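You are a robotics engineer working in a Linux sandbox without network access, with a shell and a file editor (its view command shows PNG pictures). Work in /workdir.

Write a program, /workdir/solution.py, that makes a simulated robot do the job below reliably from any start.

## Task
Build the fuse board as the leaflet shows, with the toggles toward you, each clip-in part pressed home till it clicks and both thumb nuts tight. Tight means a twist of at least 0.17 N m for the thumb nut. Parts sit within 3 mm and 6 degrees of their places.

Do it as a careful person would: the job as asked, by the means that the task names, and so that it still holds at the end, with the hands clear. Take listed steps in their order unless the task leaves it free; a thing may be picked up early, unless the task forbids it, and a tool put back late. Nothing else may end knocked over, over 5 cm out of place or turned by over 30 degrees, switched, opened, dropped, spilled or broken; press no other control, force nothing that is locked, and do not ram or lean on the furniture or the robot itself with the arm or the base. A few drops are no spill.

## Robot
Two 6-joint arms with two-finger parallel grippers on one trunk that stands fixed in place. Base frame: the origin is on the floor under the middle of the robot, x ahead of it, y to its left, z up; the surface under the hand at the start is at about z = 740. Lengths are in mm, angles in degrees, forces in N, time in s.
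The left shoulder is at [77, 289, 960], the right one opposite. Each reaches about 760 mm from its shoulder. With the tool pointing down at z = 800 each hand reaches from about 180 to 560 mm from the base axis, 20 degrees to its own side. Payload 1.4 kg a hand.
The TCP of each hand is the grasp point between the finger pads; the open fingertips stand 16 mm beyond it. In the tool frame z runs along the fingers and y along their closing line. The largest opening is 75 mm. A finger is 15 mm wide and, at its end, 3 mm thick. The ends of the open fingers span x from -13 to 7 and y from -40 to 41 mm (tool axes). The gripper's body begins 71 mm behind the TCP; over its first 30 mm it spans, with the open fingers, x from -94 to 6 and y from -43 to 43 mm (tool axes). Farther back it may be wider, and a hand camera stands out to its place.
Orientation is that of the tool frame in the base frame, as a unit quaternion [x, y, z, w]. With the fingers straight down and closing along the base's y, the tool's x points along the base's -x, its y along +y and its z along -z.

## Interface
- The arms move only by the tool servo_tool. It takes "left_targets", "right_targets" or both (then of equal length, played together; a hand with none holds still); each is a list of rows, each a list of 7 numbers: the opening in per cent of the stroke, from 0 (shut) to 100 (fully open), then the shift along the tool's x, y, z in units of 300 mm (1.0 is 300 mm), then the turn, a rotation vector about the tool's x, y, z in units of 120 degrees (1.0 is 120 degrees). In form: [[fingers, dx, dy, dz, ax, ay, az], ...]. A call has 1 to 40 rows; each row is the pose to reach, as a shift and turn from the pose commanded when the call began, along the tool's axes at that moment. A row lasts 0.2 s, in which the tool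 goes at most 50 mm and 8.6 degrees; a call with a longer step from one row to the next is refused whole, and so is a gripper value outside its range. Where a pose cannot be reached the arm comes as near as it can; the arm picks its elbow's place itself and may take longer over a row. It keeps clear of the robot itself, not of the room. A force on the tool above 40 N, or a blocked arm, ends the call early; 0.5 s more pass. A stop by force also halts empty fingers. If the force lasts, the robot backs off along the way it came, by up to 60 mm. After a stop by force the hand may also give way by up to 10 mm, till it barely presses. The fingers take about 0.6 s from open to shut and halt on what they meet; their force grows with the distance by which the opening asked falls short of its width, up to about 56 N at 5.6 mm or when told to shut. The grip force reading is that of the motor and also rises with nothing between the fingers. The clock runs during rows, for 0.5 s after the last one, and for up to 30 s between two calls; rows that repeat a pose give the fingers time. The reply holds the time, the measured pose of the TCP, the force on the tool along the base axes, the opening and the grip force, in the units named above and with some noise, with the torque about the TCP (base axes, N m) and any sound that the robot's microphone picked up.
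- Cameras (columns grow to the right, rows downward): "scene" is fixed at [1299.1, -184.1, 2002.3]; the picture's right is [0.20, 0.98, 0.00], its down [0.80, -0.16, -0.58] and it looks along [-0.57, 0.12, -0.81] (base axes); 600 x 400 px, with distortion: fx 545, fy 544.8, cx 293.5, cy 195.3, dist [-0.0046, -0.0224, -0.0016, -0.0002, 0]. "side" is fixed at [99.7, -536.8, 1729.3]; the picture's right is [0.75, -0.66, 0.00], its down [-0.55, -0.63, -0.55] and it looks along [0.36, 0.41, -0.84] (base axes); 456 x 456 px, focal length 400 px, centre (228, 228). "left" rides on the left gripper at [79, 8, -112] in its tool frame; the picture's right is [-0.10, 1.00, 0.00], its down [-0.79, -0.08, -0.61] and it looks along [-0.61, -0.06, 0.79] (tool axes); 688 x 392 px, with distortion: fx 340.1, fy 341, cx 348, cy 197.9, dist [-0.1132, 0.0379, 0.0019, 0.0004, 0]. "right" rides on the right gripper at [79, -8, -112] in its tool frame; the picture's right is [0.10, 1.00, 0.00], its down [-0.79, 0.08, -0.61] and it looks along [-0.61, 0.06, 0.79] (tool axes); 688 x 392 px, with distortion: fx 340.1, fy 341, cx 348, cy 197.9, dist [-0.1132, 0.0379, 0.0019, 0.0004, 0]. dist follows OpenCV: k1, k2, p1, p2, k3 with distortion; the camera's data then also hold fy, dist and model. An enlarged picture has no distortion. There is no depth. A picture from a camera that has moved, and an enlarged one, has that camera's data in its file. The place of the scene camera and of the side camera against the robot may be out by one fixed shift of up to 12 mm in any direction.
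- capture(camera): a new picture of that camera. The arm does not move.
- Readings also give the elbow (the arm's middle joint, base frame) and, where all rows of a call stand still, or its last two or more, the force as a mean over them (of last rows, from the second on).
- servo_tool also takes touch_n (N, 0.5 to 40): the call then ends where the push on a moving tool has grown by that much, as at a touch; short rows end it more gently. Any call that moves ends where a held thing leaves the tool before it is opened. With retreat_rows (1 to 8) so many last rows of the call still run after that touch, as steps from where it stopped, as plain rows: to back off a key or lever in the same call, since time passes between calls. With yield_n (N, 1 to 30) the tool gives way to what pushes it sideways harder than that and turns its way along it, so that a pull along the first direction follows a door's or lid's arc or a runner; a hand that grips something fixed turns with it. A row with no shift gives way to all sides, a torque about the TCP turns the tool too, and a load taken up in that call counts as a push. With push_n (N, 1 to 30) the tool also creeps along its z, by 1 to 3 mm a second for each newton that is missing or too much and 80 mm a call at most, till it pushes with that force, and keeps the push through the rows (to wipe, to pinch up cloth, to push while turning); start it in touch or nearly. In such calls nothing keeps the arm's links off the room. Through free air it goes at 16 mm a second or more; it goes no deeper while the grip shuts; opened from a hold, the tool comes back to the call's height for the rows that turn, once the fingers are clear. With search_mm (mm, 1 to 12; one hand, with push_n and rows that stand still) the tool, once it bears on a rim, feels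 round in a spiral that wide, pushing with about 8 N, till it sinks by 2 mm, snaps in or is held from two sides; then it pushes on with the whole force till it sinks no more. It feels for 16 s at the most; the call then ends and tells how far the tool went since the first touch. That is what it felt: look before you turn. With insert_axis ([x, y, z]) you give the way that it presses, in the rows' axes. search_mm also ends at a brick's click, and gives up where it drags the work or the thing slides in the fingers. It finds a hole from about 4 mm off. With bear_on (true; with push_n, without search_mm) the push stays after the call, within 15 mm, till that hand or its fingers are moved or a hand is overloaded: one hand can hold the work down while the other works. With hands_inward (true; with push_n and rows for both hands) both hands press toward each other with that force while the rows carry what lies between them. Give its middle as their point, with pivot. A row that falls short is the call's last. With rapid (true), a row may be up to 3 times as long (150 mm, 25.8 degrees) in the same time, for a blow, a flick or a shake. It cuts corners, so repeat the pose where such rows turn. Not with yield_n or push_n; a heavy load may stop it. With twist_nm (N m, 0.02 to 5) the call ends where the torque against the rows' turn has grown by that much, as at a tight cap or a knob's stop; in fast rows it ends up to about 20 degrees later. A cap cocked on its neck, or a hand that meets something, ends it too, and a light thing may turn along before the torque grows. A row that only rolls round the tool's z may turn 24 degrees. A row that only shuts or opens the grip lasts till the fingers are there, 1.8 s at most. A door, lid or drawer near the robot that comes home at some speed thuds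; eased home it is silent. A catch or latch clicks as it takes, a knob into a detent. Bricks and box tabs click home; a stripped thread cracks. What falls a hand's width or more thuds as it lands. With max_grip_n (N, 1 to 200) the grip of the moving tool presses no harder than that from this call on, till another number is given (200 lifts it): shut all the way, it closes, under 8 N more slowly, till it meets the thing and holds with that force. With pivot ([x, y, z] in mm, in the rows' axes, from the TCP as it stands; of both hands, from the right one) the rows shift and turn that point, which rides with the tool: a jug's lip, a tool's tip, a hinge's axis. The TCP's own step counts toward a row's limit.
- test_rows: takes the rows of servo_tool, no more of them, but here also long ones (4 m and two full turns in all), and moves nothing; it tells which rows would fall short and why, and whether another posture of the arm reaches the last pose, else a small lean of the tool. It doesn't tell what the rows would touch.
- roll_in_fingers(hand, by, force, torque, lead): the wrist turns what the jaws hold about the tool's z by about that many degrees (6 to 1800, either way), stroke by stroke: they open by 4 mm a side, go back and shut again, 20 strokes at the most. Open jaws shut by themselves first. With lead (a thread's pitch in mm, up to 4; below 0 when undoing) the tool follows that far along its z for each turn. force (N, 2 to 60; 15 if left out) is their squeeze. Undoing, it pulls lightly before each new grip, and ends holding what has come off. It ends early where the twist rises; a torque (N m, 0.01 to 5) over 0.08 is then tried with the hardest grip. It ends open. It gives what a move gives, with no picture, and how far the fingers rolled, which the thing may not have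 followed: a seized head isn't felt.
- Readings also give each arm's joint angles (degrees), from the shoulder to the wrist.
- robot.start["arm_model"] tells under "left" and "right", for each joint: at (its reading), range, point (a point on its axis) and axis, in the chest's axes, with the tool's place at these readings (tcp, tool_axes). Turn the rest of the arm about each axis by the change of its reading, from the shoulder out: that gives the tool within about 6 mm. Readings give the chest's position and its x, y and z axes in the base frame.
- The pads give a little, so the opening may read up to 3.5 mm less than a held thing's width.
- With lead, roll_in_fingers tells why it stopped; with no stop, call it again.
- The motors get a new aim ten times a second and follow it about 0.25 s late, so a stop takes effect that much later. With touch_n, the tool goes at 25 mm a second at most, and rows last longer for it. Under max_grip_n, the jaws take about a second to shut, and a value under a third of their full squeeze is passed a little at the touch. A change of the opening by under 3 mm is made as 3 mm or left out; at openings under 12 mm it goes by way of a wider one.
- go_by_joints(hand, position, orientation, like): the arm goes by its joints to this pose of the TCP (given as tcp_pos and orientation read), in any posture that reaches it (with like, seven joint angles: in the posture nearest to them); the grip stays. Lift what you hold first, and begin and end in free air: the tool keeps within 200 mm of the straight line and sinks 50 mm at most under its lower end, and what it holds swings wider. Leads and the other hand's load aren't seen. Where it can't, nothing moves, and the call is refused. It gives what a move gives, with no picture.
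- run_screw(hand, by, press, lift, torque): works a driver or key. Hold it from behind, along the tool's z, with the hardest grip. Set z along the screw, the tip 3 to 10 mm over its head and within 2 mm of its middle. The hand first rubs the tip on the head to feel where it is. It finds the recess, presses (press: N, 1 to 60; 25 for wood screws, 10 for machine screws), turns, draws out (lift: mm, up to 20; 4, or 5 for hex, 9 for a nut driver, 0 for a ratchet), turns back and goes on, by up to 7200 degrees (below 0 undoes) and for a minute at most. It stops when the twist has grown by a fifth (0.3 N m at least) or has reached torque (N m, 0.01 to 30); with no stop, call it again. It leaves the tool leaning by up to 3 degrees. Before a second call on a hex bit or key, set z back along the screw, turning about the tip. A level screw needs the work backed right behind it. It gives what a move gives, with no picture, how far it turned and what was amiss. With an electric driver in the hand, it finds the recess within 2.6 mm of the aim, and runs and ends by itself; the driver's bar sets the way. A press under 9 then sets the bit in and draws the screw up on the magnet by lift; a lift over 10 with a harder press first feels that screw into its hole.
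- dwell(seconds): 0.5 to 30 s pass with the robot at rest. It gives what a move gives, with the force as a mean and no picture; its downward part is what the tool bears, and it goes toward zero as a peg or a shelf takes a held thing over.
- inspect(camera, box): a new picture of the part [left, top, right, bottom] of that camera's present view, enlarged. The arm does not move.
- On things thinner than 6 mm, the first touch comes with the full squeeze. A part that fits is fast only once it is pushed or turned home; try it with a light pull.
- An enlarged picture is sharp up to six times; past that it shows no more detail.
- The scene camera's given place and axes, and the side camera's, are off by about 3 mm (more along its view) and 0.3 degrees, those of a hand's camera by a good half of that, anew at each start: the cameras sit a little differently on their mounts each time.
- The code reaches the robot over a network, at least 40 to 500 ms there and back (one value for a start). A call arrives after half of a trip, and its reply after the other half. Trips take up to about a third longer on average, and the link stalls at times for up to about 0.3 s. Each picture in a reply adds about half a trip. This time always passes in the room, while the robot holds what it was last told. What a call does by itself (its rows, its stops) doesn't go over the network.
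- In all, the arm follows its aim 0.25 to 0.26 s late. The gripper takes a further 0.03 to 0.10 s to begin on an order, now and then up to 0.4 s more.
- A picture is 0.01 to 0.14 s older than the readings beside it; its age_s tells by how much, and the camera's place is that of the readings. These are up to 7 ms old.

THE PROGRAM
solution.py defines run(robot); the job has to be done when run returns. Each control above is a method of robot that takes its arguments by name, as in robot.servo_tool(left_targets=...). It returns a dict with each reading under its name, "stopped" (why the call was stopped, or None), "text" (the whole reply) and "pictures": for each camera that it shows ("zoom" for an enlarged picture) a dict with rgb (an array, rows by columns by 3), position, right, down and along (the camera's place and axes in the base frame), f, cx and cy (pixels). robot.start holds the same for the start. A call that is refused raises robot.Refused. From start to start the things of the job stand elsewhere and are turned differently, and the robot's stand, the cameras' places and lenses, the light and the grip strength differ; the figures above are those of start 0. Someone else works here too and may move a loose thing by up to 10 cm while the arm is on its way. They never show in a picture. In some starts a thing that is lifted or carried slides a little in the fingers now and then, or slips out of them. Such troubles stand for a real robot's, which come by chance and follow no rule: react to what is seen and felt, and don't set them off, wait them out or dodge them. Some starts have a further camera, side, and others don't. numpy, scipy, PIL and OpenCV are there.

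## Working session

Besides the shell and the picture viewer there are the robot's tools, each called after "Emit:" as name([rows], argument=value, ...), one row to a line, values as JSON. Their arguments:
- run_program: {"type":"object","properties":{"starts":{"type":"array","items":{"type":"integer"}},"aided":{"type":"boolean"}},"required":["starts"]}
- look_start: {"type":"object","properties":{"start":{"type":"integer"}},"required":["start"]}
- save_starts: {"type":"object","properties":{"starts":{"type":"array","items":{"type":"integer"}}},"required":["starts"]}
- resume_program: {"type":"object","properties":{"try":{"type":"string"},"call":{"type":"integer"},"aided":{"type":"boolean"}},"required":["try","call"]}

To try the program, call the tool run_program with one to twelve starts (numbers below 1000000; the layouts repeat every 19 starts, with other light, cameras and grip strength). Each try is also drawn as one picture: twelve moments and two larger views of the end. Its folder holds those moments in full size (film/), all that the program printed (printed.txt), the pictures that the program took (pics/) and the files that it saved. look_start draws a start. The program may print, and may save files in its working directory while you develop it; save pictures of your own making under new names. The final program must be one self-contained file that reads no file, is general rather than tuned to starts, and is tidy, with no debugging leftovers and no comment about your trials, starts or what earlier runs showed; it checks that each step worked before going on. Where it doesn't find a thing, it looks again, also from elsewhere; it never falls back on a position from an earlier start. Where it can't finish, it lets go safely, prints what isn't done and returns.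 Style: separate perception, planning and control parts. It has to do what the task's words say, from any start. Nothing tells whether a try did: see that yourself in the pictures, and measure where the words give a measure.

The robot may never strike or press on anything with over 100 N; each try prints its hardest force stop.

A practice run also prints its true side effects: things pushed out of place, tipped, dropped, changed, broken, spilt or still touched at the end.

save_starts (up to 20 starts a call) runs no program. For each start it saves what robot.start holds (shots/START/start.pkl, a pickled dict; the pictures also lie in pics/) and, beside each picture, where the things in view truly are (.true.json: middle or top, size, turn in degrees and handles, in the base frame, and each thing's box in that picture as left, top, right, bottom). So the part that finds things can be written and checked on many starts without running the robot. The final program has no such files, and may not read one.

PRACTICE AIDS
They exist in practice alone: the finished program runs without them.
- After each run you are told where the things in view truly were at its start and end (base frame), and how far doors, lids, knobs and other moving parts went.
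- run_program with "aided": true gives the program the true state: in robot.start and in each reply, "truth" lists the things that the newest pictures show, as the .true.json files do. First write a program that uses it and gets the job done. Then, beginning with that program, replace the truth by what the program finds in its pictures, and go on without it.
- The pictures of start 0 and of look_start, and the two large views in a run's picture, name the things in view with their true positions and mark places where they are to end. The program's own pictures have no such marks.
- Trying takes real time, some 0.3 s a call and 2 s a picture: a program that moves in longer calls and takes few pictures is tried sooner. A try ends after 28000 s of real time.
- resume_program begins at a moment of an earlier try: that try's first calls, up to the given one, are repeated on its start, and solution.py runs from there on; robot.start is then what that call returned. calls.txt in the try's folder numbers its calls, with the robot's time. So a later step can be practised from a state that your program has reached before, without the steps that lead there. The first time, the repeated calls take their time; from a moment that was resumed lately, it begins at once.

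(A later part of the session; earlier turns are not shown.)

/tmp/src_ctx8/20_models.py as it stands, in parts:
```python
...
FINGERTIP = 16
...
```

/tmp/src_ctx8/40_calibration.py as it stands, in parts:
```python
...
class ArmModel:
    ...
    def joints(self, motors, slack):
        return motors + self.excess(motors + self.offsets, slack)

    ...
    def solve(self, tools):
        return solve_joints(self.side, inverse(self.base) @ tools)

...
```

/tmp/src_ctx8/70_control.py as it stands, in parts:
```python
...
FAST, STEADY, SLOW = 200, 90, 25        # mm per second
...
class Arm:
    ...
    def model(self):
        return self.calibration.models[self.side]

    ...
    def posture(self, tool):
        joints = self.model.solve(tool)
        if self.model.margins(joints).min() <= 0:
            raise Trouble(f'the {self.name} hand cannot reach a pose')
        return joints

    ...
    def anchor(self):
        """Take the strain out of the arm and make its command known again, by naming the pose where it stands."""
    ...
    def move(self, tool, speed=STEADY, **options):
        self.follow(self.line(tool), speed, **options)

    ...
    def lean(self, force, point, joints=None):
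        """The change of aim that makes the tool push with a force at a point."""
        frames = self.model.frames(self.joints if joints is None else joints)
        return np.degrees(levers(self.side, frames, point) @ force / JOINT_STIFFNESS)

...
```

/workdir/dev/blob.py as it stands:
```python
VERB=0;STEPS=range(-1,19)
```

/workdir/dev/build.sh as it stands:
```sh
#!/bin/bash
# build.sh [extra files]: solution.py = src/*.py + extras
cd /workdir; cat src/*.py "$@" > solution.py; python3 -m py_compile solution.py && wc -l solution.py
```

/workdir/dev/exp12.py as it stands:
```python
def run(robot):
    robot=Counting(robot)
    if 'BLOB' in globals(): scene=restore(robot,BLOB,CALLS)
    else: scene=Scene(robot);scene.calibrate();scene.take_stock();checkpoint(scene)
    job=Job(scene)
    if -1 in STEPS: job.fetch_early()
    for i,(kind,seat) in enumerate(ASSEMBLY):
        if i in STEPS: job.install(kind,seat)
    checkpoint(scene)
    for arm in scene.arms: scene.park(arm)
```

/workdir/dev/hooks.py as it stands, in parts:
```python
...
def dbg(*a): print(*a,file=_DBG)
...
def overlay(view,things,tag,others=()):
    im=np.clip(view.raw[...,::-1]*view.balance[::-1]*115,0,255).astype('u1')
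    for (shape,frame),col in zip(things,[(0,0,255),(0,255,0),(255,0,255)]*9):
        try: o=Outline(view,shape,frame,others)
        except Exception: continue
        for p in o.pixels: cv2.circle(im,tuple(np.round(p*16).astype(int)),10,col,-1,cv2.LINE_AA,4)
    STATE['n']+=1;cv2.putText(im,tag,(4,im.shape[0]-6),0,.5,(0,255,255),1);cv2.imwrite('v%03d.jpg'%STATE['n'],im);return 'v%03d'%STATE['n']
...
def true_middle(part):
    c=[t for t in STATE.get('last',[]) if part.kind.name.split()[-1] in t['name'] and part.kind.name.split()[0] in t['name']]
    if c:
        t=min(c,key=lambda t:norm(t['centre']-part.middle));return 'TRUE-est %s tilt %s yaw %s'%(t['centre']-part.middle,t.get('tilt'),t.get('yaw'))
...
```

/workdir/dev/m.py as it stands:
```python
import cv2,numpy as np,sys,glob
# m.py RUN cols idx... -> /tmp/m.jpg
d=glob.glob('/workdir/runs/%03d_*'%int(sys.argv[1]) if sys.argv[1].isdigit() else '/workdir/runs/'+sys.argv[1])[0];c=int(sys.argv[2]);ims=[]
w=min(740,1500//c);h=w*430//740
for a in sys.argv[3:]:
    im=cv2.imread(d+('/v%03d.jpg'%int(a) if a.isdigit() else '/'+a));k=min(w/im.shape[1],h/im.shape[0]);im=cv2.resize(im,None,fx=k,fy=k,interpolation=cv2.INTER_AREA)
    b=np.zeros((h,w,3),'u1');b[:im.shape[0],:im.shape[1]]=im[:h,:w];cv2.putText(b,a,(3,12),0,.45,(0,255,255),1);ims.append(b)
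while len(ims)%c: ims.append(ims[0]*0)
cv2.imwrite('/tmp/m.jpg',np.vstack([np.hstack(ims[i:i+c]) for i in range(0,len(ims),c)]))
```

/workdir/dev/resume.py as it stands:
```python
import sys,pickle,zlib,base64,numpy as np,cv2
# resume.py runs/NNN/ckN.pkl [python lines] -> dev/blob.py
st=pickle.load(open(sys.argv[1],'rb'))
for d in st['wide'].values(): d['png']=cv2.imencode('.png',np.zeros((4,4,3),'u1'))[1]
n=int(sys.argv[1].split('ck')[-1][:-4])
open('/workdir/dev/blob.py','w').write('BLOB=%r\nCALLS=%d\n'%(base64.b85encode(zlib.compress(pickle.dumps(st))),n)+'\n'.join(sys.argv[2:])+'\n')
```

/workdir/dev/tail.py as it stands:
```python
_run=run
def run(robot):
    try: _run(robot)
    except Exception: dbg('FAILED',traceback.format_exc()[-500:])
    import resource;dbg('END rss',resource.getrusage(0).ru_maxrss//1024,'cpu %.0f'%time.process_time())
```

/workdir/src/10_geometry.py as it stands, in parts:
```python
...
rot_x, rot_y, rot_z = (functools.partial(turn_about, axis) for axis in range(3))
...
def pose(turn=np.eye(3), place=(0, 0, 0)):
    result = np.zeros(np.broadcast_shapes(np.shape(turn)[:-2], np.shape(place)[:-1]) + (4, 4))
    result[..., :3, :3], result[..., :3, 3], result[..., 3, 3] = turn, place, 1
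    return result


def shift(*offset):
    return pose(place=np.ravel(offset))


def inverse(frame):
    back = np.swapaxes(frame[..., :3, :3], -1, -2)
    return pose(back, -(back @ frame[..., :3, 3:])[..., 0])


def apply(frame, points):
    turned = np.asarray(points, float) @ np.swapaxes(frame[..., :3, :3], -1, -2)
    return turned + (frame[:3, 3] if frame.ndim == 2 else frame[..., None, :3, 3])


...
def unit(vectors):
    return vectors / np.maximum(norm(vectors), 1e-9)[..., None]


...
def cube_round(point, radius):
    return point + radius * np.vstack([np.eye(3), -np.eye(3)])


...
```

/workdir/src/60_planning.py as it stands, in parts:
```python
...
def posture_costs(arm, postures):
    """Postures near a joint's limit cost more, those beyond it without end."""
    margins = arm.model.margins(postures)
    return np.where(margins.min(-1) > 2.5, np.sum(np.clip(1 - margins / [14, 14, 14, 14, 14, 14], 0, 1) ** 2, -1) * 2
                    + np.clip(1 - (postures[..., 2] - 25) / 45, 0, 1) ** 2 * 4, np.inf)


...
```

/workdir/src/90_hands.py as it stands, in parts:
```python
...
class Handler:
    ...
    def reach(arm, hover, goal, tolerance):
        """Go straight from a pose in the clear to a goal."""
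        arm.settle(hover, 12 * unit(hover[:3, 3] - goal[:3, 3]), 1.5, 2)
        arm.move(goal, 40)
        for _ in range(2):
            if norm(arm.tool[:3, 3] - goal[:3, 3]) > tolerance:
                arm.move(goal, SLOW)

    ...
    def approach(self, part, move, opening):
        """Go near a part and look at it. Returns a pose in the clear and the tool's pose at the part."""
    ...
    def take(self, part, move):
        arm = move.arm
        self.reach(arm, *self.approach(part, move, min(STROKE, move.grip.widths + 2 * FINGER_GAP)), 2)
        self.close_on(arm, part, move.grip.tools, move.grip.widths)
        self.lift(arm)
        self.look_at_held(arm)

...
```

View /tmp/p.png

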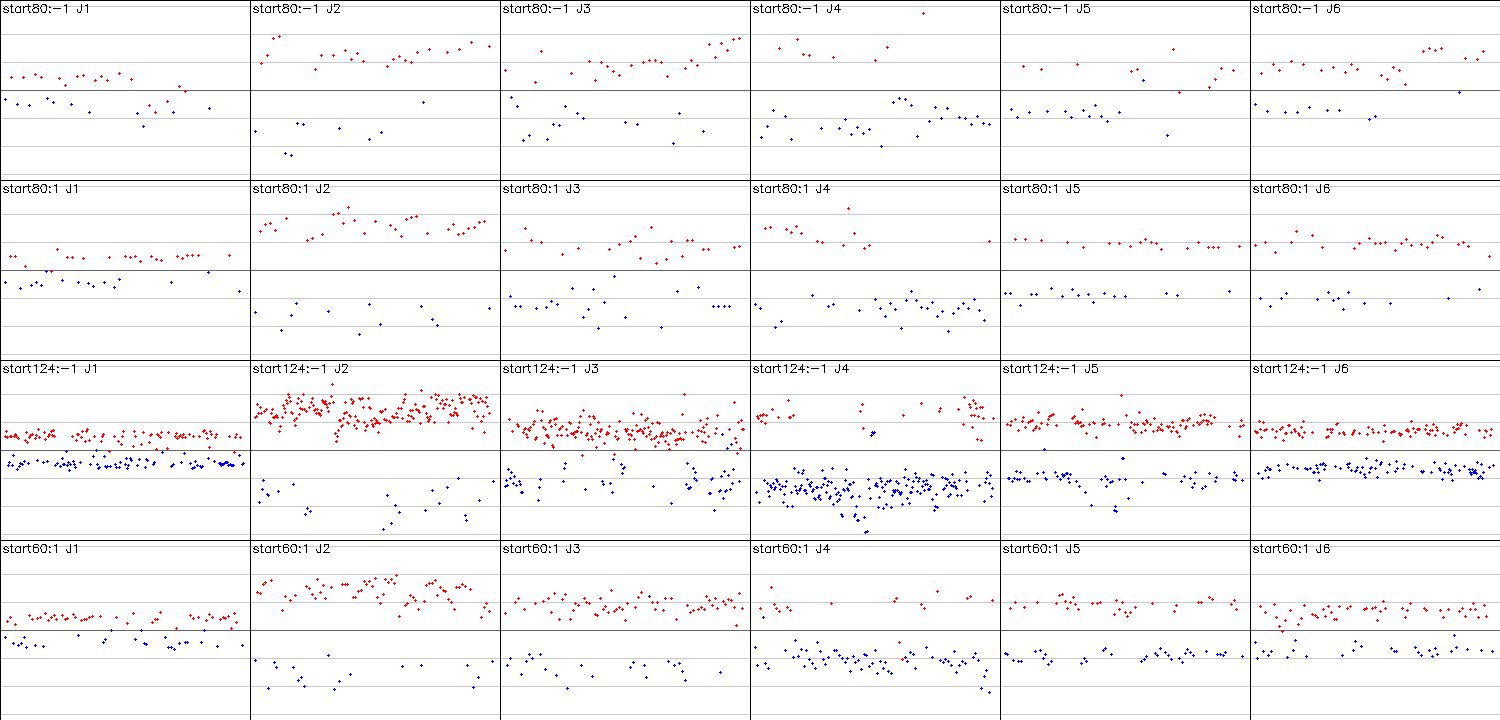

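```bash
cd /workdir; grep -n 'said\|MOVE\|TROUBLE\|anchor\|CHECK' runs/047_start80/dbg.txt | cut -c1-210 | sed -n 3,30p;  awk '$1==-1' runs/047_start80/fric.txt | sed -n 20,30p | cut -d' ' -f2-21
```

```text
4:CHECKPOINT 80 t 140.9
5:MOVE end stop left drag 31.0 at [624. -52.] grip [-18.3  11.2  15.4] [ 0.7 -0.7  0.1] [0.  0.2 1. ] 0 goal [617.3  84.6 745. ] 30s
8:    anchor [2.7, -2.9, 2.3] clicks 0
11:CHECKPOINT 104 t 218.1
13:MOVE blue terminal bar right hand over 6.5 at [ 295. -142.] grip [25.  13.  11.8] [ 0. -1.  0.] [-1.  0.  0.] 23.6 goal [334.9  -8.3 933. ] 39s
19:TROUBLE the left hand cannot reach a pose ['carry_out', 'hand_over', 'posture']
20:CHECKPOINT 121 t 263.1
21:MOVE blue terminal bar right hand over 5.4 at [340.  -1.] grip [25.2 12.4 11.9] [ 0. -1. -0.] [-1. -0. -0.] 24.0 goal [334.9  -8.3 933. ] 2s
23:TROUBLE the left hand cannot reach a pose ['carry_out', 'hand_over', 'posture']
24:CHECKPOINT 123 t 267.6
25:MOVE blue terminal bar right hand over 5.4 at [340.   1.] grip [25.2 12.4 11.9] [ 0. -1. -0.] [-1. -0. -0.] 24.0 goal [337.2  -7.5 931.1] 1s
32:MOVE blue terminal bar left seat 1.2 at [341.  -2.] grip [-3.3 -0.1 28. ] [-0.  0. -1.] [ 1. -0. -0.] 14.0 goal [412.4  -4.4 756.9] 1s
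33:CHECKPOINT 139 t 304.6
48:      said[162] stopped in row 4 (left hand): the arm was blocked; the commanded pose is now the measured one
49:    anchor [-0.2, -0.3, 4.4] clicks 0
50:TROUBLE the blue terminal bar did not click ['carry_out', 'clip_in']
51:CHECKPOINT 164 t 352.5
52:MOVE blue terminal bar left seat 1.9 at [413.   4.] grip [-4.2  0.1 26.6] [ 0. -0. -1.] [ 1. -0.  0.] 14.0 goal [412.4  -4.4 756.9] 2s
53:CHECKPOINT 164 t 352.5
64:      said[177] heard: snap
65:    anchor [-2.8, 1.1, 16.5] clicks 1
66:    anchor [0.6, -1.9, 3.3] clicks 1
68:CHECKPOINT 181 t 382.9
70:MOVE green terminal bar right hand over 9.9 at [ 315. -428.] grip [34.9 13.1 11.8] [-0.1 -1.   0. ] [-1.   0.1  0. ] 23.6 goal [374.4  72.8 952.2] 4s
81:MOVE green terminal bar left seat 2.1 at [382.  70.] grip [ 2.9 -0.3 26.6] [-0.4  0.  -0.9] [ 0.9  0.  -0.4] 14.1 goal [ 412.2 -100.4  757. ] 1s
82:CHECKPOINT 211 t 458.3
93:      said[223] heard: snap
94:    anchor [0.9, -2.4, 10.9] clicks 2
200 0 41.93 1.53 117.97 32.04 58.78 -104.49 1.0 -1.0 1.0 -1.0 -1.0 -1.0 0.58 -1.75 0.52 -1.4 -0.82 -1.07
200 0 41.95 1.69 116.85 33.26 58.58 -105.3 0.0 0.0 -1.0 1.0 -0.0 -1.0 0.33 0.71 -1.15 1.05 -1.01 -0.96
200 0 47.6 -7.3 136.12 6.98 70.82 -104.4 1.0 -1.0 1.0 -1.0 1.0 1.0 0.38 -1.53 0.88 -2.02 0.67 0.51
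200 -1 -22.86 4.88 98.72 76.6 89.95 -2.7 -1.0 1.0 -1.0 1.0 1.0 1.0 -0.85 0.83 -1.24 1.51 0.73 0.39
200 -1 -42.18 30.65 111.63 42.12 83.65 48.8 -1.0 1.0 1.0 -1.0 -1.0 1.0 -1.31 1.09 1.0 -0.44 0.33 0.82
25 -1 -41.74 30.76 111.43 42.91 84.73 49.0 1.0 1.0 1.0 -1.0 0.0 1.0 -0.55 1.21 1.06 -0.31 0.97 0.71
25 -1 -42.23 31.0 111.54 43.16 84.75 49.5 1.0 1.0 1.0 -1.0 0.0 1.0 -0.81 1.05 1.06 -0.33 1.01 0.19
40 -1 -41.96 36.26 114.4 35.23 84.76 49.45 0.0 1.0 1.0 -1.0 0.0 0.0 -0.67 0.99 0.98 -0.55 0.94 0.22
200 1 47.9 12.91 102.17 28.28 64.96 -94.99 1.0 1.0 1.0 -1.0 -1.0 0.0 -0.41 1.35 0.48 -1.67 -1.61 1.3
200 -1 -23.41 3.92 98.95 75.47 88.89 -4.01 -1.0 -1.0 -1.0 1.0 1.0 1.0 -0.8 -0.43 -1.9 2.74 1.46 1.37
200 -1 61.35 40.81 80.47 36.55 92.76 5.0 1.0 1.0 -1.0 -1.0 1.0 1.0 0.11 1.46 -0.83 -1.12 -0.08 1.49
```

```bash
cd /workdir; cat dev/exp15.py; sed -n 1,22p runs/047_start167/dbg.txt | cut -c1-200; cat dev/map.py | head -20
```

```text
def snap(scene,part,tag):
    for n in scene.cameras.fixed[:1]:
        v=scene.cameras.take(n,cube_round(part.middle,60),6);overlay(v,[(part.kind.shape,part.frame)],tag)
    a=scene.arms[1];v=scene.cameras.take(a.name,cube_round(part.middle,60),3);dbg('snap',tag,overlay(v,[(part.kind.shape,part.frame)],tag),'tip in part',apply(inverse(part.frame)@a.tool,FINGERTIP*Z),a.reply[a.name+'_ft_force'],a.joints.round(1),true_middle(part))
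def drag(self, part, move):
    arm, slide = move.arm, move.goal[:3, 3] - move.start[:3, 3]
    hover, touch = self.approach(part, move, 0)
    self.reach(arm, hover, shift(5 * Z) @ touch, 3)
    snap(self.scene,part,'above')
    for share, speed in ((0, SLOW), (.15,40),(.5, 40), (1, 40)):
        tool = shift(share * slide) @ touch
        push = arm.lean(-5 * Z + 3 * unit(share * slide), apply(tool, FINGERTIP * Z), arm.posture(tool))
        arm.move(tool, speed, free=False, push=push)
        snap(self.scene,part,'s%.2f'%share)
    arm.anchor()
    arm.move(shift(25 * Z) @ arm.tool, 50, free=False)
    raise RuntimeError
Handler.drag=drag
    anchor [0.0, 0.1, 0.0] clicks 0
    anchor [0.0, -0.2, 0.0] clicks 0
stock [('hoho', 690, 321), ('clco', 452, 272), ('resw', 439, -565), ('blsw', 295, -406), ('orbr', 549, -285), ('grbr', 575, -343), ('pubr', 446, -319), ('blbr', 682, -369), ('yebr', 591, -489), ('blbr
CHECKPOINT 81 t 157.0
CHECKPOINT 81 t 157.0
STEP 0 blue terminal bar
MOVE blue terminal bar left hand over 7.2 at [ 330. -148.] grip [25.  13.  11.8] [ 0. -1.  0.] [-1.  0.  0.] 23.6 goal [385.2  86.2 951.1] 70s
    settle 2 [ 0.4  0.8 -1.5 -0.3  0.2  0.1]
    reach [-0.3 -1.3  0.7  0.4  0.1 -0. ] q [ 69.  66.  54.  62.  89. -90.]
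    grip left (0, 200) 23.1 50.9
    refit [ 0.3 -0.7  0.2  0.6  0.7  0.5] TRUE-est [ 3.8  0.6 -1.6] tilt 90 yaw -160.0
    refit [ 0.1 -0.2  0.   0.8 -0.   0. ] TRUE-est [ 0.7 -0.6 -2.3] tilt 43 yaw -26.0
    settle 2 [ 0.8 -0.2 -0.4  0.1 -0.1  0.3]
    reach [-0.7  0.  -0.3 -0.1 -0.1  0.2] q [  58.   12.  110.   18.   95. -103.]
    grip right (0, 200) 13.0 51.3
    grip left (36.1,) 36.1 0.0
    refit [ 0.  -0.  -0.2  1.1 -2.  -0.1] TRUE-est [1.1 2.8 1.7] tilt 43 yaw -25.0
MOVE blue terminal bar right seat 2.7 at [379.  79.] grip [ 0.5 -0.  26.1] [ 0. -0. -1.] [ 1. -0.  0.] 14.0 goal [412.1  -5.7 756.7] 1s
CHECKPOINT 110 t 228.9
    register [-0.3  0.8 -0.2 -0.  -0.1 -0. ] v007
    refit [-0.1 -0.1  0.1 -0.1  0.7 -0.3] TRUE-est [ 1.4  1.  -0.2] tilt 10 yaw -90.0
    measured [-2.8  4.6 80.7 10.1  1.8  0.4]
exec(open('/workdir/dev/plan.py').read().split("if __name__")[0])
def px(P): return np.round(np.c_[(620-P[:,1])*.4,(900-P[:,0])*.4]*16).astype(np.int32)
def drawmap(B,LF,parts,tag,extra=()):
    im=np.full((300,496,3),235,'u1')
    for sy in(300,-300):
        for r in(520,720): cv2.circle(im,tuple(px(np.array([[60,sy]]))[0]),int(r*.4*16),(200,200,255),1,cv2.LINE_AA,4)
    for sh,T,c in[(BOARD_HULL,B,(120,120,120)),(LEAFLET.hull,LF,(200,120,0)),(TRUNK,np.eye(4),(0,0,0))]+[(p.kind.hull,p.frame,tuple(int(v) for v in np.clip(PALETTE[p.kind.key][::-1]*130,0,200))) for p in parts]+list(extra):
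        cv2.polylines(im,[cv2.convexHull(px(apply(T,sh.corners)))],True,c,1,cv2.LINE_AA,4)
    cv2.putText(im,tag,(3,14),0,.5,(0,0,255),1);return im
if __name__=='__main__':
    ims=[]
    for s in map(int,sys.argv[1:]):
        arms,B,LF,parts=world(s);ims.append(drawmap(B,LF,parts,str(s)))
    while len(ims)%3: ims.append(ims[0]*0)
    cv2.imwrite('/tmp/m.png',np.vstack([np.hstack(ims[i:i+3]) for i in range(0,len(ims),3)]))
```

```bash
cd /workdir; grep -n 'drag\|CHECK' runs/047_start167/dbg.txt | sed -n 4,9p | cut -c1-220; awk '/CHECKPOINT 132/{p=1} p' runs/047_start167/dbg.txt | head -9 | cut -c1-200; python3 dev/resume.py runs/047_start167/ck132.pkl "VERB=1;STEPS=[1]"; dev/build.sh dev/hooks.py dev/exp12.py dev/exp15.py dev/blob.py dev/tail.py
```

```text
37:CHECKPOINT 132 t 272.4
39:MOVE green terminal bar right drag 39.5 at [ 786. -429.] grip [-13.   19.5   4.9] [ 0.7 -0.6  0.3] [ 0.4 -0.  -0.9] 0 goal [ 752.8 -417.3  747. ] 2s
45:TROUBLE the green terminal bar did not follow the fingers ['carry_out', 'drag']
46:CHECKPOINT 156 t 332.7
47:MOVE green terminal bar right drag 39.4 at [ 786. -429.] grip [-13.   19.5   4.9] [ 0.7 -0.6  0.3] [ 0.4 -0.  -0.9] 0 goal [ 753.  -417.5  747. ] 1s
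53:TROUBLE the green terminal bar did not follow the fingers ['carry_out', 'drag']
CHECKPOINT 132 t 272.4
STEP 1 green terminal bar
MOVE green terminal bar right drag 39.5 at [ 786. -429.] grip [-13.   19.5   4.9] [ 0.7 -0.6  0.3] [ 0.4 -0.  -0.9] 0 goal [ 752.8 -417.3  747. ] 2s
    settle 2 [-2.1  2.7 -1.2 -0.3 -0.1 -0.2]
    reach [ 0.  -1.5  1.7  0.  -0.1  0.2] q [-14.  85.  34.  12.  87.  88.]
    anchor [9.4, -1.0, 0.6] clicks 1
    grip right (24,) 24.0 0.0
    search green terminal bar [ 747. -418.  746.] -> [ 786. -429.  747.] [-0.  1. -0.] TRUE-est [-1.2  0.1  0. ] tilt 90 yaw 15.0
TROUBLE the green terminal bar did not follow the fingers ['carry_out', 'drag']
2567 solution.py
```

Emit:
resume_program(try="047_start167", call=132, aided=true)

```text
start 167: the program ran to its end; ended at 319 s after 25 calls; force stops 0; side effects: none; picture: runs/049_start167/film.png
truly, at the start (base frame, mm): fuse board hood middle [692.0, 321.0, 772.0], turned -71.0 degrees; red toggle main switch middle [438.0, -563.0, 758.0], turned -69.0 degrees; blue toggle safety switch middle [295.0, -403.0, 758.0], turned -110.0 degrees; green toggle breaker middle [574.0, -342.0, 776.0], turned -106.0 degrees; orange toggle breaker middle [549.0, -284.0, 776.0], turned -85.0 degrees; black toggle breaker middle [446.0, -441.0, 776.0], turned -105.0 degrees; black toggle breaker middle [681.0, -368.0, 776.0], turned -100.0 degrees; purple toggle breaker middle [447.0, -319.0, 776.0], turned -81.0 degrees; yellow toggle breaker middle [590.0, -488.0, 776.0], turned -85.0 degrees; end stop middle [357.0, -223.0, 745.0], turned -28.0 degrees; end stop middle [262.0, -299.0, 745.0], turned -68.0 degrees; blue terminal bar middle [330.0, -146.0, 747.0], turned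 -159.0 degrees; green terminal bar middle [786.0, -429.0, 747.0], turned 15.0 degrees; cable grommet middle [625.0, 59.0, 752.0], turned 144.0 degrees; cable grommet middle [241.0, 291.0, 752.0], turned -160.0 degrees; cable grommet middle [224.0, 432.0, 752.0], turned -155.0 degrees
truly, at the end (base frame, mm): fuse board hood middle [692.0, 321.0, 772.0], turned -71.0 degrees; red toggle main switch middle [438.0, -563.0, 758.0], turned -69.0 degrees; blue toggle safety switch middle [295.0, -403.0, 758.0], turned -110.0 degrees; green toggle breaker middle [574.0, -342.0, 776.0], turned -106.0 degrees; orange toggle breaker middle [549.0, -284.0, 776.0], turned -85.0 degrees; black toggle breaker middle [446.0, -441.0, 776.0], turned -105.0 degrees; black toggle breaker middle [681.0, -368.0, 776.0], turned -100.0 degrees; purple toggle breaker middle [447.0, -319.0, 776.0], turned -81.0 degrees; yellow toggle breaker middle [589.0, -488.0, 776.0], turned -85.0 degrees; end stop middle [357.0, -223.0, 745.0], turned -28.0 degrees; end stop middle [262.0, -299.0, 745.0], turned -68.0 degrees; blue terminal bar middle [413.0, -4.0, 769.0], turned -90.0 degrees; green terminal bar middle [785.0, -429.0, 747.0], turned 15.0 degrees; cable grommet middle [625.0, 59.0, 752.0], turned 144.0 degrees; cable grommet middle [241.0, 291.0, 752.0], turned -160.0 degrees; cable grommet middle [224.0, 432.0, 752.0], turned -155.0 degrees
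```

```bash
cd /workdir; cut -c1-220 runs/049_start167/dbg.txt | head -24; ls runs/049_start167/*.jpg | tr '\n' ' '; ls runs | tail -4
```

```text
CHECKPOINT 132 t 0
STEP 1 green terminal bar
MOVE green terminal bar right drag 39.3 at [ 786. -429.] grip [-13.   19.5   4.9] [ 0.7 -0.6  0.3] [ 0.4 -0.  -0.9] 0 goal [ 752.8 -417.3  747. ] 2s
      match right 0.68 n354 [ 1.6  1.1 -2.7  0.1 -0.5  0.4] v001
      match right 0.22 n575 [-0.2  8.4 -3.4  0.6 -0.4  0.7] v002
    settle 2 [-1.6  2.6 -0.6 -0.  -0.  -0.1]
    reach [-0.8 -0.2  1.7 -0.2 -0.1  0.2] q [-14.  85.  34.  12.  87.  88.]
snap above v004 tip in part [-1.  13.  11.7] [-5.3, 1.4, 2.3] [-14.   85.   33.4  12.2  87.2  87.7] TRUE-est [ 0.3 -2.9  0.5] tilt 90 yaw 15.0
snap s0.00 v006 tip in part [-1.7  4.8 11.3] [1.5, -0.6, 7.6] [-14.   86.2  32.5  12.3  87.4  87.6] TRUE-est [ 0.3 -2.9  0.5] tilt 90 yaw 15.0
snap s0.15 v008 tip in part [-9.7  4.1  6.6] [3.3, -1.6, 3.5] [-14.   82.6  39.3  10.3  87.3  87.1] TRUE-est [ 0.3 -2.9  0.5] tilt 90 yaw 15.0
snap s0.50 v010 tip in part [-21.5   4.6   2.4] [7.3, -2.0, 3.8] [-14.2  77.9  48.4   6.6  87.2  87.1] TRUE-est [ 0.3 -2.9  0.5] tilt 90 yaw 15.0
snap s1.00 v012 tip in part [-40.   -7.8  -8.1] [8.5, -1.5, 1.7] [-14.3  74.2  57.8   2.9  86.7  87.2] TRUE-est [-0.7 -2.9  0.5] tilt 90 yaw 15.0
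    anchor [8.5, -1.5, 1.7] clicks 0
FAILED  "solution.py", line 2414, in install
    self.pursue(lambda: self.filled(seat), plan, 8)
    ~~~~~~~~~~~^^^^^^^^^^^^^^^^^^^^^^^^^^^^^^^^^^^^
  File "solution.py", line 2389, in pursue
    self.carry_out(*plan())
    ~~~~~~~~~~~~~~^^^^^^^^^
  File "solution.py", line 2449, in new
    r=old(*a,**k)
  File "solution.py", line 2360, in carry_out
    return self.hands.drag(part, move)
           ~~~~~~~~~~~~~~~^^^^^^^^^^^^
runs/049_start167/v001.jpg runs/049_start167/v002.jpg runs/049_start167/v003.jpg runs/049_start167/v004.jpg runs/049_start167/v005.jpg runs/049_start167/v006.jpg runs/049_start167/v007.jpg runs/049_start167/v008.jpg runs/049_start167/v009.jpg runs/049_start167/v010.jpg runs/049_start167/v011.jpg runs/049_start167/v012.jpg 047_start40
047_start60
047_start80
049_start167
```

```bash
cd /workdir; python3 dev/m.py 049_start167 3 1 4 6 8 10 7
```

```text
(no output)
```

View /tmp/m.jpg

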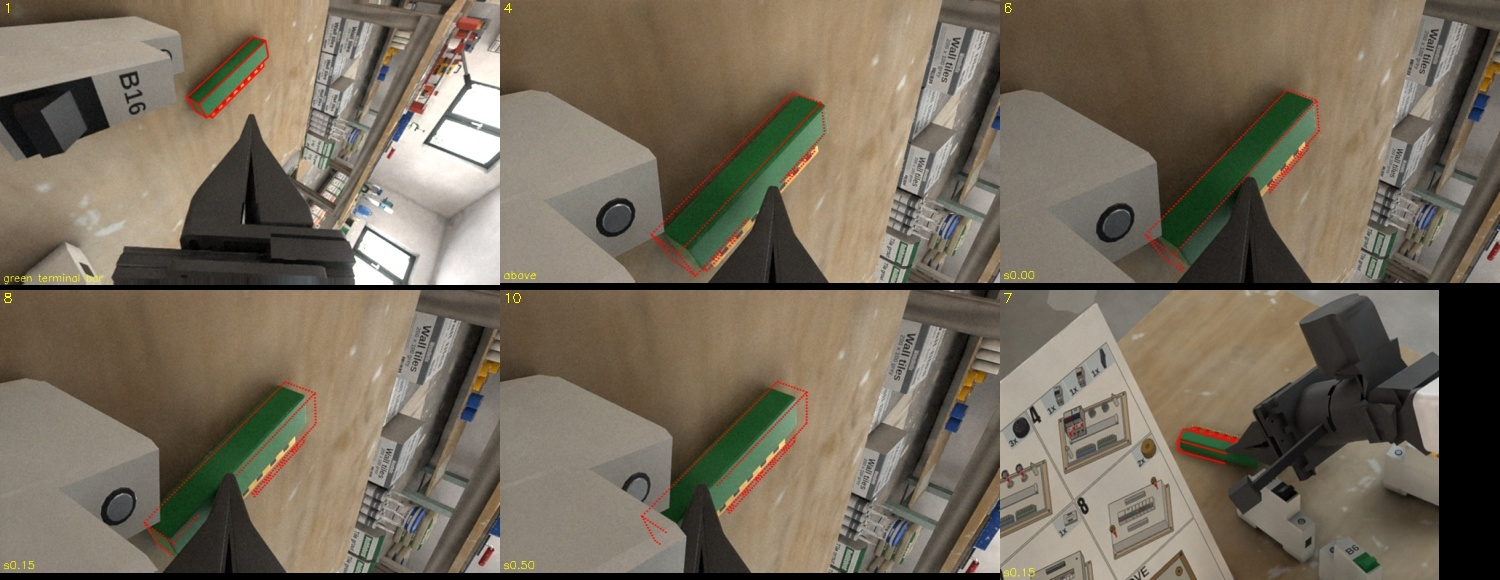

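```bash
cd /workdir; cat > dev/exp15.py <<'E'
def snap(scene,part,tag):
    v=scene.cameras.take('scene',cube_round(part.middle,60),6);overlay(v,[(part.kind.shape,part.frame)],tag)
    a=scene.arms[1];dbg('snap',tag,'tip in part',apply(inverse(part.frame)@a.tool,FINGERTIP*Z),a.reply[a.name+'_ft_force'],a.joints.round(1),true_middle(part))
def drag(self, part, move):
    arm, slide = move.arm, move.goal[:3, 3] - move.start[:3, 3]
    hover, touch = self.approach(part, move, 0)
    for N,roll in ((10,0),(16,0),(8,-30),(8,-50)):
      try:
        tip=shift(0,0,FINGERTIP);t2=touch@tip@pose(rot_z(roll))@inverse(tip)
        if not np.isfinite(posture_costs(arm,arm.model.solve(t2))) or abs(arm.model.solve(t2)[5])>100: t2=touch@tip@pose(rot_z(-roll))@inverse(tip)
        dbg('try',N,roll,arm.model.solve(t2))
        arm.move(shift(25*Z)@t2)
        self.reach(arm, shift(25*Z)@t2, shift(5 * Z) @ t2, 3)
        for share, speed in ((0, SLOW), (.2,25),(.5, 25)):
            tool = shift(share * slide) @ t2
            push = arm.lean(-N * Z + .6*N * unit(share * slide), apply(tool, FINGERTIP * Z), arm.posture(tool))
            arm.move(tool, speed, free=False, push=push)
            snap(self.scene,part,'s%.2f'%share)
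      except Trouble as t: dbg(t)
      arm.anchor()
      arm.move(shift(25 * Z) @ arm.tool, 50, free=False)
    raise RuntimeError
Handler.drag=drag
E
dev/build.sh dev/hooks.py dev/exp12.py dev/exp15.py dev/blob.py dev/tail.py
```

```text
2572 solution.py
```

Emit:
resume_program(try="047_start167", call=132, aided=true)

```text
start 167: the program ran to its end; ended at 360 s after 39 calls; force stops 0; side effects: none; picture: runs/050_start167/film.png
truly, at the start (base frame, mm): fuse board hood middle [692.0, 321.0, 772.0], turned -71.0 degrees; red toggle main switch middle [438.0, -563.0, 758.0], turned -69.0 degrees; blue toggle safety switch middle [295.0, -403.0, 758.0], turned -110.0 degrees; green toggle breaker middle [574.0, -342.0, 776.0], turned -106.0 degrees; orange toggle breaker middle [549.0, -284.0, 776.0], turned -85.0 degrees; black toggle breaker middle [446.0, -441.0, 776.0], turned -105.0 degrees; black toggle breaker middle [681.0, -368.0, 776.0], turned -100.0 degrees; purple toggle breaker middle [447.0, -319.0, 776.0], turned -81.0 degrees; yellow toggle breaker middle [590.0, -488.0, 776.0], turned -85.0 degrees; end stop middle [357.0, -223.0, 745.0], turned -28.0 degrees; end stop middle [262.0, -299.0, 745.0], turned -68.0 degrees; blue terminal bar middle [330.0, -146.0, 747.0], turned -159.0 degrees; green terminal bar middle [786.0, -429.0, 747.0], turned 15.0 degrees; cable grommet middle [625.0, 59.0, 752.0], turned 144.0 degrees; cable grommet middle [241.0, 291.0, 752.0], turned -160.0 degrees; cable grommet middle [224.0, 432.0, 752.0], turned -155.0 degrees
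truly, at the end (base frame, mm): fuse board hood middle [692.0, 321.0, 772.0], turned -71.0 degrees; red toggle main switch middle [438.0, -563.0, 758.0], turned -69.0 degrees; blue toggle safety switch middle [295.0, -403.0, 758.0], turned -110.0 degrees; green toggle breaker middle [574.0, -342.0, 776.0], turned -106.0 degrees; orange toggle breaker middle [549.0, -284.0, 776.0], turned -85.0 degrees; black toggle breaker middle [446.0, -441.0, 776.0], turned -105.0 degrees; black toggle breaker middle [681.0, -368.0, 776.0], turned -100.0 degrees; purple toggle breaker middle [447.0, -319.0, 776.0], turned -81.0 degrees; yellow toggle breaker middle [590.0, -488.0, 776.0], turned -85.0 degrees; end stop middle [357.0, -223.0, 745.0], turned -28.0 degrees; end stop middle [262.0, -299.0, 745.0], turned -68.0 degrees; blue terminal bar middle [413.0, -4.0, 769.0], turned -90.0 degrees; green terminal bar middle [787.0, -429.0, 747.0], turned 15.0 degrees; cable grommet middle [625.0, 59.0, 752.0], turned 144.0 degrees; cable grommet middle [241.0, 291.0, 752.0], turned -160.0 degrees; cable grommet middle [224.0, 432.0, 752.0], turned -155.0 degrees
```

```bash
cd /workdir; grep -v 'match\|settle' $(ls -d runs/*_start167 | tail -1)/dbg.txt | cut -c1-200 | head -34
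```

```text
CHECKPOINT 132 t 0
STEP 1 green terminal bar
MOVE green terminal bar right drag 39.3 at [ 786. -429.] grip [-13.   19.5   4.9] [ 0.7 -0.6  0.3] [ 0.4 -0.  -0.9] 0 goal [ 752.8 -417.3  747. ] 1s
try 10 0 [-13.9  85.   34.   11.9  87.2  87.6]
    reach [ 0.6 -1.2 -0.3  0.1  0.1 -0.1] q [-14.  84.  35.  12.  87.  88.]
      said[145] stopped in row 5 (right hand): the arm was blocked; the commanded pose is now the measured one
stopped in row 5 (right hand): the arm was blocked; the commanded pose is now the measured one
    anchor [-7.9, 2.6, 1.1] clicks 0
try 16 0 [-13.9  85.   34.   11.9  87.2  87.6]
    reach [-0.1 -7.1  2.2  0.6 -0.   0. ] q [-14.  84.  36.  12.  87.  88.]
      said[152] stopped in row 8 (right hand): the arm was blocked; the commanded pose is now the measured one
stopped in row 8 (right hand): the arm was blocked; the commanded pose is now the measured one
    anchor [-9.4, 3.0, 1.9] clicks 0
try 8 -30 [-13.4  81.   46.6   3.4  87.6 117.9]
    reach [-1.6 -2.1 -0.   0.4 -0.3 -0. ] q [-13.  80.  47.   4.  88. 118.]
snap s0.00 tip in part [-4.7  4.3  9.9] [-8.5, 2.7, 11.4] [-13.4  81.1  46.6   4.   87.8 117.5] TRUE-est [ 3.3 -3.3  0.5] tilt 90 yaw 15.0
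snap s0.20 tip in part [-12.3   3.3   6.9] [9.0, -1.6, 5.3] [-13.5  78.7  51.7   2.   87.9 117.8] TRUE-est [ 3.3 -3.3  0.5] tilt 90 yaw 15.0
      said[167] stopped in row 8 (right hand): the arm was blocked; the commanded pose is now the measured one
stopped in row 8 (right hand): the arm was blocked; the commanded pose is now the measured one
    anchor [-2.2, -0.2, 2.4] clicks 0
try 8 -50 [-12.4  79.7  51.6  -0.3  88.3 138.5]
the right hand cannot reach a pose
    anchor [6.9, -1.6, -2.5] clicks 0
FAILED  "solution.py", line 2414, in install
    self.pursue(lambda: self.filled(seat), plan, 8)
    ~~~~~~~~~~~^^^^^^^^^^^^^^^^^^^^^^^^^^^^^^^^^^^^
  File "solution.py", line 2389, in pursue
    self.carry_out(*plan())
    ~~~~~~~~~~~~~~^^^^^^^^^
  File "solution.py", line 2449, in new
    r=old(*a,**k)
  File "solution.py", line 2360, in carry_out
    return self.hands.drag(part, move)
           ~~~~~~~~~~~~~~~^^^^^^^^^^^^
```

```bash
cd /workdir; for f in runs/04[1-7]*/dbg.txt; do grep -A8 'MOVE.* drag ' $f | grep 'MOVE.* drag \|reach\|search' | sed -E 's/ +/ /g; s/ grip \[[^]]*\]//; s/TRUE.*//; s/reach \[.*\] q/q/' | tr '\n' ' ' | sed 's/MOVE/\n/g' | sed "s|^|${f:5:12}|" | grep drag | grep -v start167 | cut -c1-250; done; grep -n 'JOINT_LIMITS =' src/20_models.py
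```

```text
045_start14/ blue terminal bar right drag 41.0 at [ 802. -371.] [-0.8 -0.4 0.5] [-0.5 0. -0.8] 0 goal [ 771. -399.6 746.9] 33s  q [ -1. 94. 29. -7. 95. -87.]  search blue terminal bar [ 771. -393. 747.] -> [ 796. -374. 747.] [ 0. 1. -0.]  
045_start14/ blue terminal bar right drag 40.6 at [ 796. -374.] [-0.6 -0.6 0.4] [ 0.8 -0.4 0.5] 0 goal [ 704.3 -351.1 747. ] 1s TROUBLE the right hand cannot reach a pose ['carry_out', 'drag', 'reach', 'move', 'line', 'posture'] 
045_start14/ blue terminal bar right drag 40.0 at [ 798. -373.] [-0.6 -0.6 0.4] [ 0.6 -0. 0.8] 0 goal [ 765.5 -327.8 746.5] 1s  q [-8. 81. 42. 9. 88. 88.] 
045_start14/ blue terminal bar right drag 39.2 at [ 797. -373.] [-0.6 -0.6 0.4] [ 0.6 -0. 0.8] 0 goal [ 751.3 -336. 746.4] 1s  q [-9. 83. 39. 10. 88. 88.]  search blue terminal bar [ 754. -333. 747.] -> [ 797. -374. 747.] [ 0. 1. -0.]  
045_start14/ blue terminal bar right drag 39.2 at [ 797. -374.] [-0.6 -0.6 0.4] [0.6 0. 0.8] 0 goal [ 751.3 -336.7 747.1] 1s  q [-8. 81. 41. 9. 88. 89.]  search blue terminal bar [ 751. -330. 747.] -> [ 798. -374. 747.] [ 0. 1. -0.]  
045_start14/ blue terminal bar right drag 39.4 at [ 798. -374.] [-0.6 -0.6 0.4] [ 0.6 -0. 0.8] 0 goal [ 752.4 -336.5 747. ] 1s  q [-8. 81. 41. 9. 88. 89.]  search blue terminal bar [ 750. -327. 747.] -> [ 798. -374. 747.] [ 0. 1. -0.]  
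045_start14/ blue terminal bar right drag 39.4 at [ 798. -374.] [-0.6 -0.6 0.4] [ 0.6 -0. 0.8] 0 goal [ 752.4 -336.6 747. ] 1s  q [-8. 82. 40. 9. 88. 88.]  search blue terminal bar [ 750. -331. 747.] -> [ 797. -374. 747.] [ 0. 1. -0.]  
045_start14/ blue terminal bar right drag 40.9 at [ 797. -374.] [-0.7 -0.5 0.5] [-0.6 -0. -0.8] 0 goal [ 759.6 -380.1 747. ] 1s  q [ -2. 92. 27. 2. 94. -88.]  search blue terminal bar [ 760. -372. 747.] -> [ 797. -374. 747.] [-0. 1. -0.]  
045_start14/ blue terminal bar right drag 39.3 at [ 797. -374.] [-0.6 -0.6 0.4] [0.6 0. 0.8] 0 goal [ 751.5 -336.9 747. ] 1s  q [-8. 82. 41. 8. 88. 88.]  search blue terminal bar [ 752. -328. 747.] -> [ 797. -374. 747.] [ 0. 1. -0.]  
045_start14/ blue terminal bar right drag 39.3 at [ 797. -374.] [-0.6 -0.6 0.4] [0.6 0. 0.8] 0 goal [ 751.8 -336.6 747.1] 1s  q [-8. 82. 39. 9. 88. 89.] 
045_start14/ blue terminal bar right drag 39.4 at [ 798. -373.] [-0.6 -0.6 0.4] [ 0.6 -0. 0.8] 0 goal [ 752.2 -335.9 746.9] 1s  q [-8. 82. 39. 10. 88. 88.]  search blue terminal bar [ 750. -328. 747.] -> [ 798. -374. 747.] [ 0. 1. -0.]  
045_start14/ blue terminal bar right drag 39.4 at [ 798. -374.] [-0.6 -0.6 0.4] [0.6 0. 0.8] 0 goal [ 752.3 -336.5 747.1] 1s  q [-8. 80. 43. 7. 88. 88.]  search blue terminal bar [ 751. -332. 747.] -> [ 799. -374. 747.] [ 0. 1. -0.]  
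045_start14/ blue terminal bar right drag 39.6 at [ 799. -374.] [-0.6 -0.6 0.4] [0.6 0. 0.8] 0 goal [ 753.3 -336.4 747. ] 1s  q [-8. 80. 43. 7. 88. 89.] 
045_start14/ blue terminal bar right drag 39.3 at [ 797. -373.] [-0.6 -0.6 0.4] [ 0.6 -0. 0.8] 0 goal [ 751.6 -335.5 746.8] 1s  q [-8. 81. 42. 8. 88. 89.]  search blue terminal bar [ 751. -332. 747.] -> [ 798. -374. 747.] [ 0. 1. -0.]  
045_start14/ blue terminal bar right drag 41.5 at [ 798. -374.] [-0.7 -0.5 0.5] [-0.6 0. -0.8] 0 goal [ 760.4 -380.3 746.9] 1s  q [ -2. 93. 25. 3. 93. -88.]  search blue terminal bar [ 761. -374. 746.] -> [ 798. -374. 747.] [ 0. 1. -0.]  
045_start14/ blue terminal bar right drag 39.4 at [ 798. -374.] [-0.6 -0.6 0.4] [ 0.6 -0. 0.8] 0 goal [ 751.7 -336.5 747. ] 1s  q [-8. 81. 42. 8. 88. 88.]  search blue terminal bar [ 751. -329. 747.] -> [ 798. -374. 747.] [ 0. 1. -0.]  
045_start14/ blue terminal bar right drag 39.9 at [ 798. -374.] [-0.6 -0.6 0.4] [ 0.6 -0. 0.8] 0 goal [ 765.5 -328.5 747.1] 1s  q [-9. 81. 41. 9. 88. 89.]  search blue terminal bar [ 765. -322. 747.] -> [ 799. -374. 747.] [ 0. 1. -0.]  
045_start14/ blue terminal bar right drag 39.6 at [ 799. -374.] [-0.6 -0.6 0.4] [ 0.6 -0. 0.8] 0 goal [ 753.4 -336.9 747. ] 1s  q [-8. 82. 40. 9. 88. 88.]  search blue terminal bar [ 751. -330. 747.] -> [ 800. -374. 747.] [-0. 1. -0.]  
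045_start14/ blue terminal bar right drag 39.8 at [ 800. -374.] [-0.6 -0.6 0.4] [0.6 0. 0.8] 0 goal [ 754.6 -337.1 747. ] 1s  q [-8. 81. 41. 8. 88. 88.]  search blue terminal bar [ 753. -333. 747.] -> [ 799. -374. 747.] [ 0. 1. -0.]  
045_start14/ blue terminal bar right drag 39.5 at [ 799. -374.] [-0.6 -0.6 0.4] [0.6 0. 0.8] 0 goal [ 753.1 -336.9 747. ] 1s  q [-8. 82. 40. 9. 88. 88.]  search blue terminal bar [ 753. -330. 747.] -> [ 801. -375. 747.] [ 0. 1. -0.]  
045_start14/ blue terminal bar right drag 41.1 at [ 801. -375.] [-0.7 -0.6 0.5] [ 0.7 -0.4 0.5] 0 goal [ 768.3 -329. 747. ] 1s  q [-9. 84. 35. 7. 88. 59.]  search blue terminal bar [ 765. -321. 746.] -> [ 800. -374. 747.] [ 0. 1. -0.]  
045_start14/ blue terminal bar right drag 41.6 at [ 800. -374.] [-0.7 -0.6 0.5] [ 0.7 -0.4 0.5] 0 goal [ 767.1 -328.3 747. ] 1s  q [-9. 87. 28. 10. 87. 58.]  search blue terminal bar [ 767. -323. 746.] -> [ 800. -374. 747.] [ 0. 1. -0.]  
045_start14/ blue terminal bar right drag 39.7 at [ 800. -374.] [-0.6 -0.6 0.4] [ 0.6 -0. 0.8] 0 goal [ 753.8 -336.3 746.9] 1s  q [-8. 82. 41. 8. 88. 88.] 
045_start14/ blue terminal bar right drag 39.6 at [ 799. -373.] [-0.6 -0.6 0.4] [ 0.6 -0. 0.8] 0 goal [ 753.3 -335.6 746.8] 1s  q [-8. 82. 39. 10. 88. 88.]  search blue terminal bar [ 752. -330. 747.] -> [ 801. -374. 747.] [ 0. 1. -0.]  
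045_start7/d end stop left drag 37.2 at [721. -32.] [ 0.6 -0. -0.8] [-0. 1. -0.] 0 goal [698.9 73.1 744.9] 25s  q [24. 84. 36. 11. 89. 89.]  search end stop [683. 88. 745.] -> [685. 84. 745.] [-1. 0. -0.]   q [18. 76. 40. 28. 84. -7.] 
045_start7/d hood left drag 35.6 at [774. 390.] [ 0.3 -0.8 -0.6] [ 0.7 0.6 -0.4] 0 goal [743.9 386.6 740. ] 3s  q [ -5. 65. 64. -4. 92. -59.]  search hood [742. 385. 771.] -> [744. 388. 772.] [-0. -0. 1.]   q [ 12. 46. 90. 37. 111. 71.] 
045_start7/d hood left drag 27.7 at [744. 388.] [-0.2 0.6 -0.8] [-0.9 -0.4 -0. ] 0 goal [594.8 369.2 739.8] 1s  q [ -5. 62. 64. 15. 91. -89.]  search hood [591. 367. 770.] -> [595. 376. 772.] [-0. -0. 1.]   q [ -8. 52. 69. 62. 83. -109.] 
046_start14/ blue terminal bar right drag 41.0 at [ 802. -371.] [-0.8 -0.4 0.5] [-0.5 0. -0.8] 0 goal [ 771. -399.6 746.9] 1s  q [ -1. 94. 28. -7. 95. -87.] 
047_start124 end stop right drag 28.1 at [ 684. -187.] [ 0.8 -0.5 0.4] [-0. 0.6 0.8] 0 goal [ 602.7 -333.7 744.9] 1s  q [ 6. 65. 68. 8. 87. 87.]  search end stop [ 612. -320. 745.] -> [ 617. -314. 745.] [-1. -0. -0.]   q [ 0. 69. 49. 42. 99. 23.] 
047_start187 blue terminal bar right drag 37.3 at [ 702. -498.] [-0.4 -0.8 0.4] [-0.4 -0.3 -0.9] 0 goal [ 650. -459.2 747. ] 66s TROUBLE the right hand cannot reach a pose ['carry_out', 'drag', 'reach', 'move', 'line', 'posture'] 
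047_start187 blue terminal bar right drag 33.1 at [ 704. -496.] [-0.5 -0.7 0.5] [-0.4 -0.4 -0.9] 0 goal [ 652.7 -457.7 747. ] 0s  q [-10. 69. 58. 8. 95. -55.]  search blue terminal bar [ 659. -449. 747.] -> [ 658. -451. 747.] [0. 1. 0.]   q [-16. 59.
047_start80/ end stop left drag 31.0 at [624. -52.] [ 0.7 -0.7 0.1] [0. 0.2 1. ] 0 goal [617.3 84.6 745. ] 30s  q [ 36. 69. 65. 2. 93. -87.]  search end stop [628. 107. 745.] -> [632. 97. 745.] [-1. 0. -0.]  
9:JOINT_LIMITS = np.array([[-148, 173], [-88, 118], [24, 175], [-88, 88], [2, 178], [-118, 118]], float)
```

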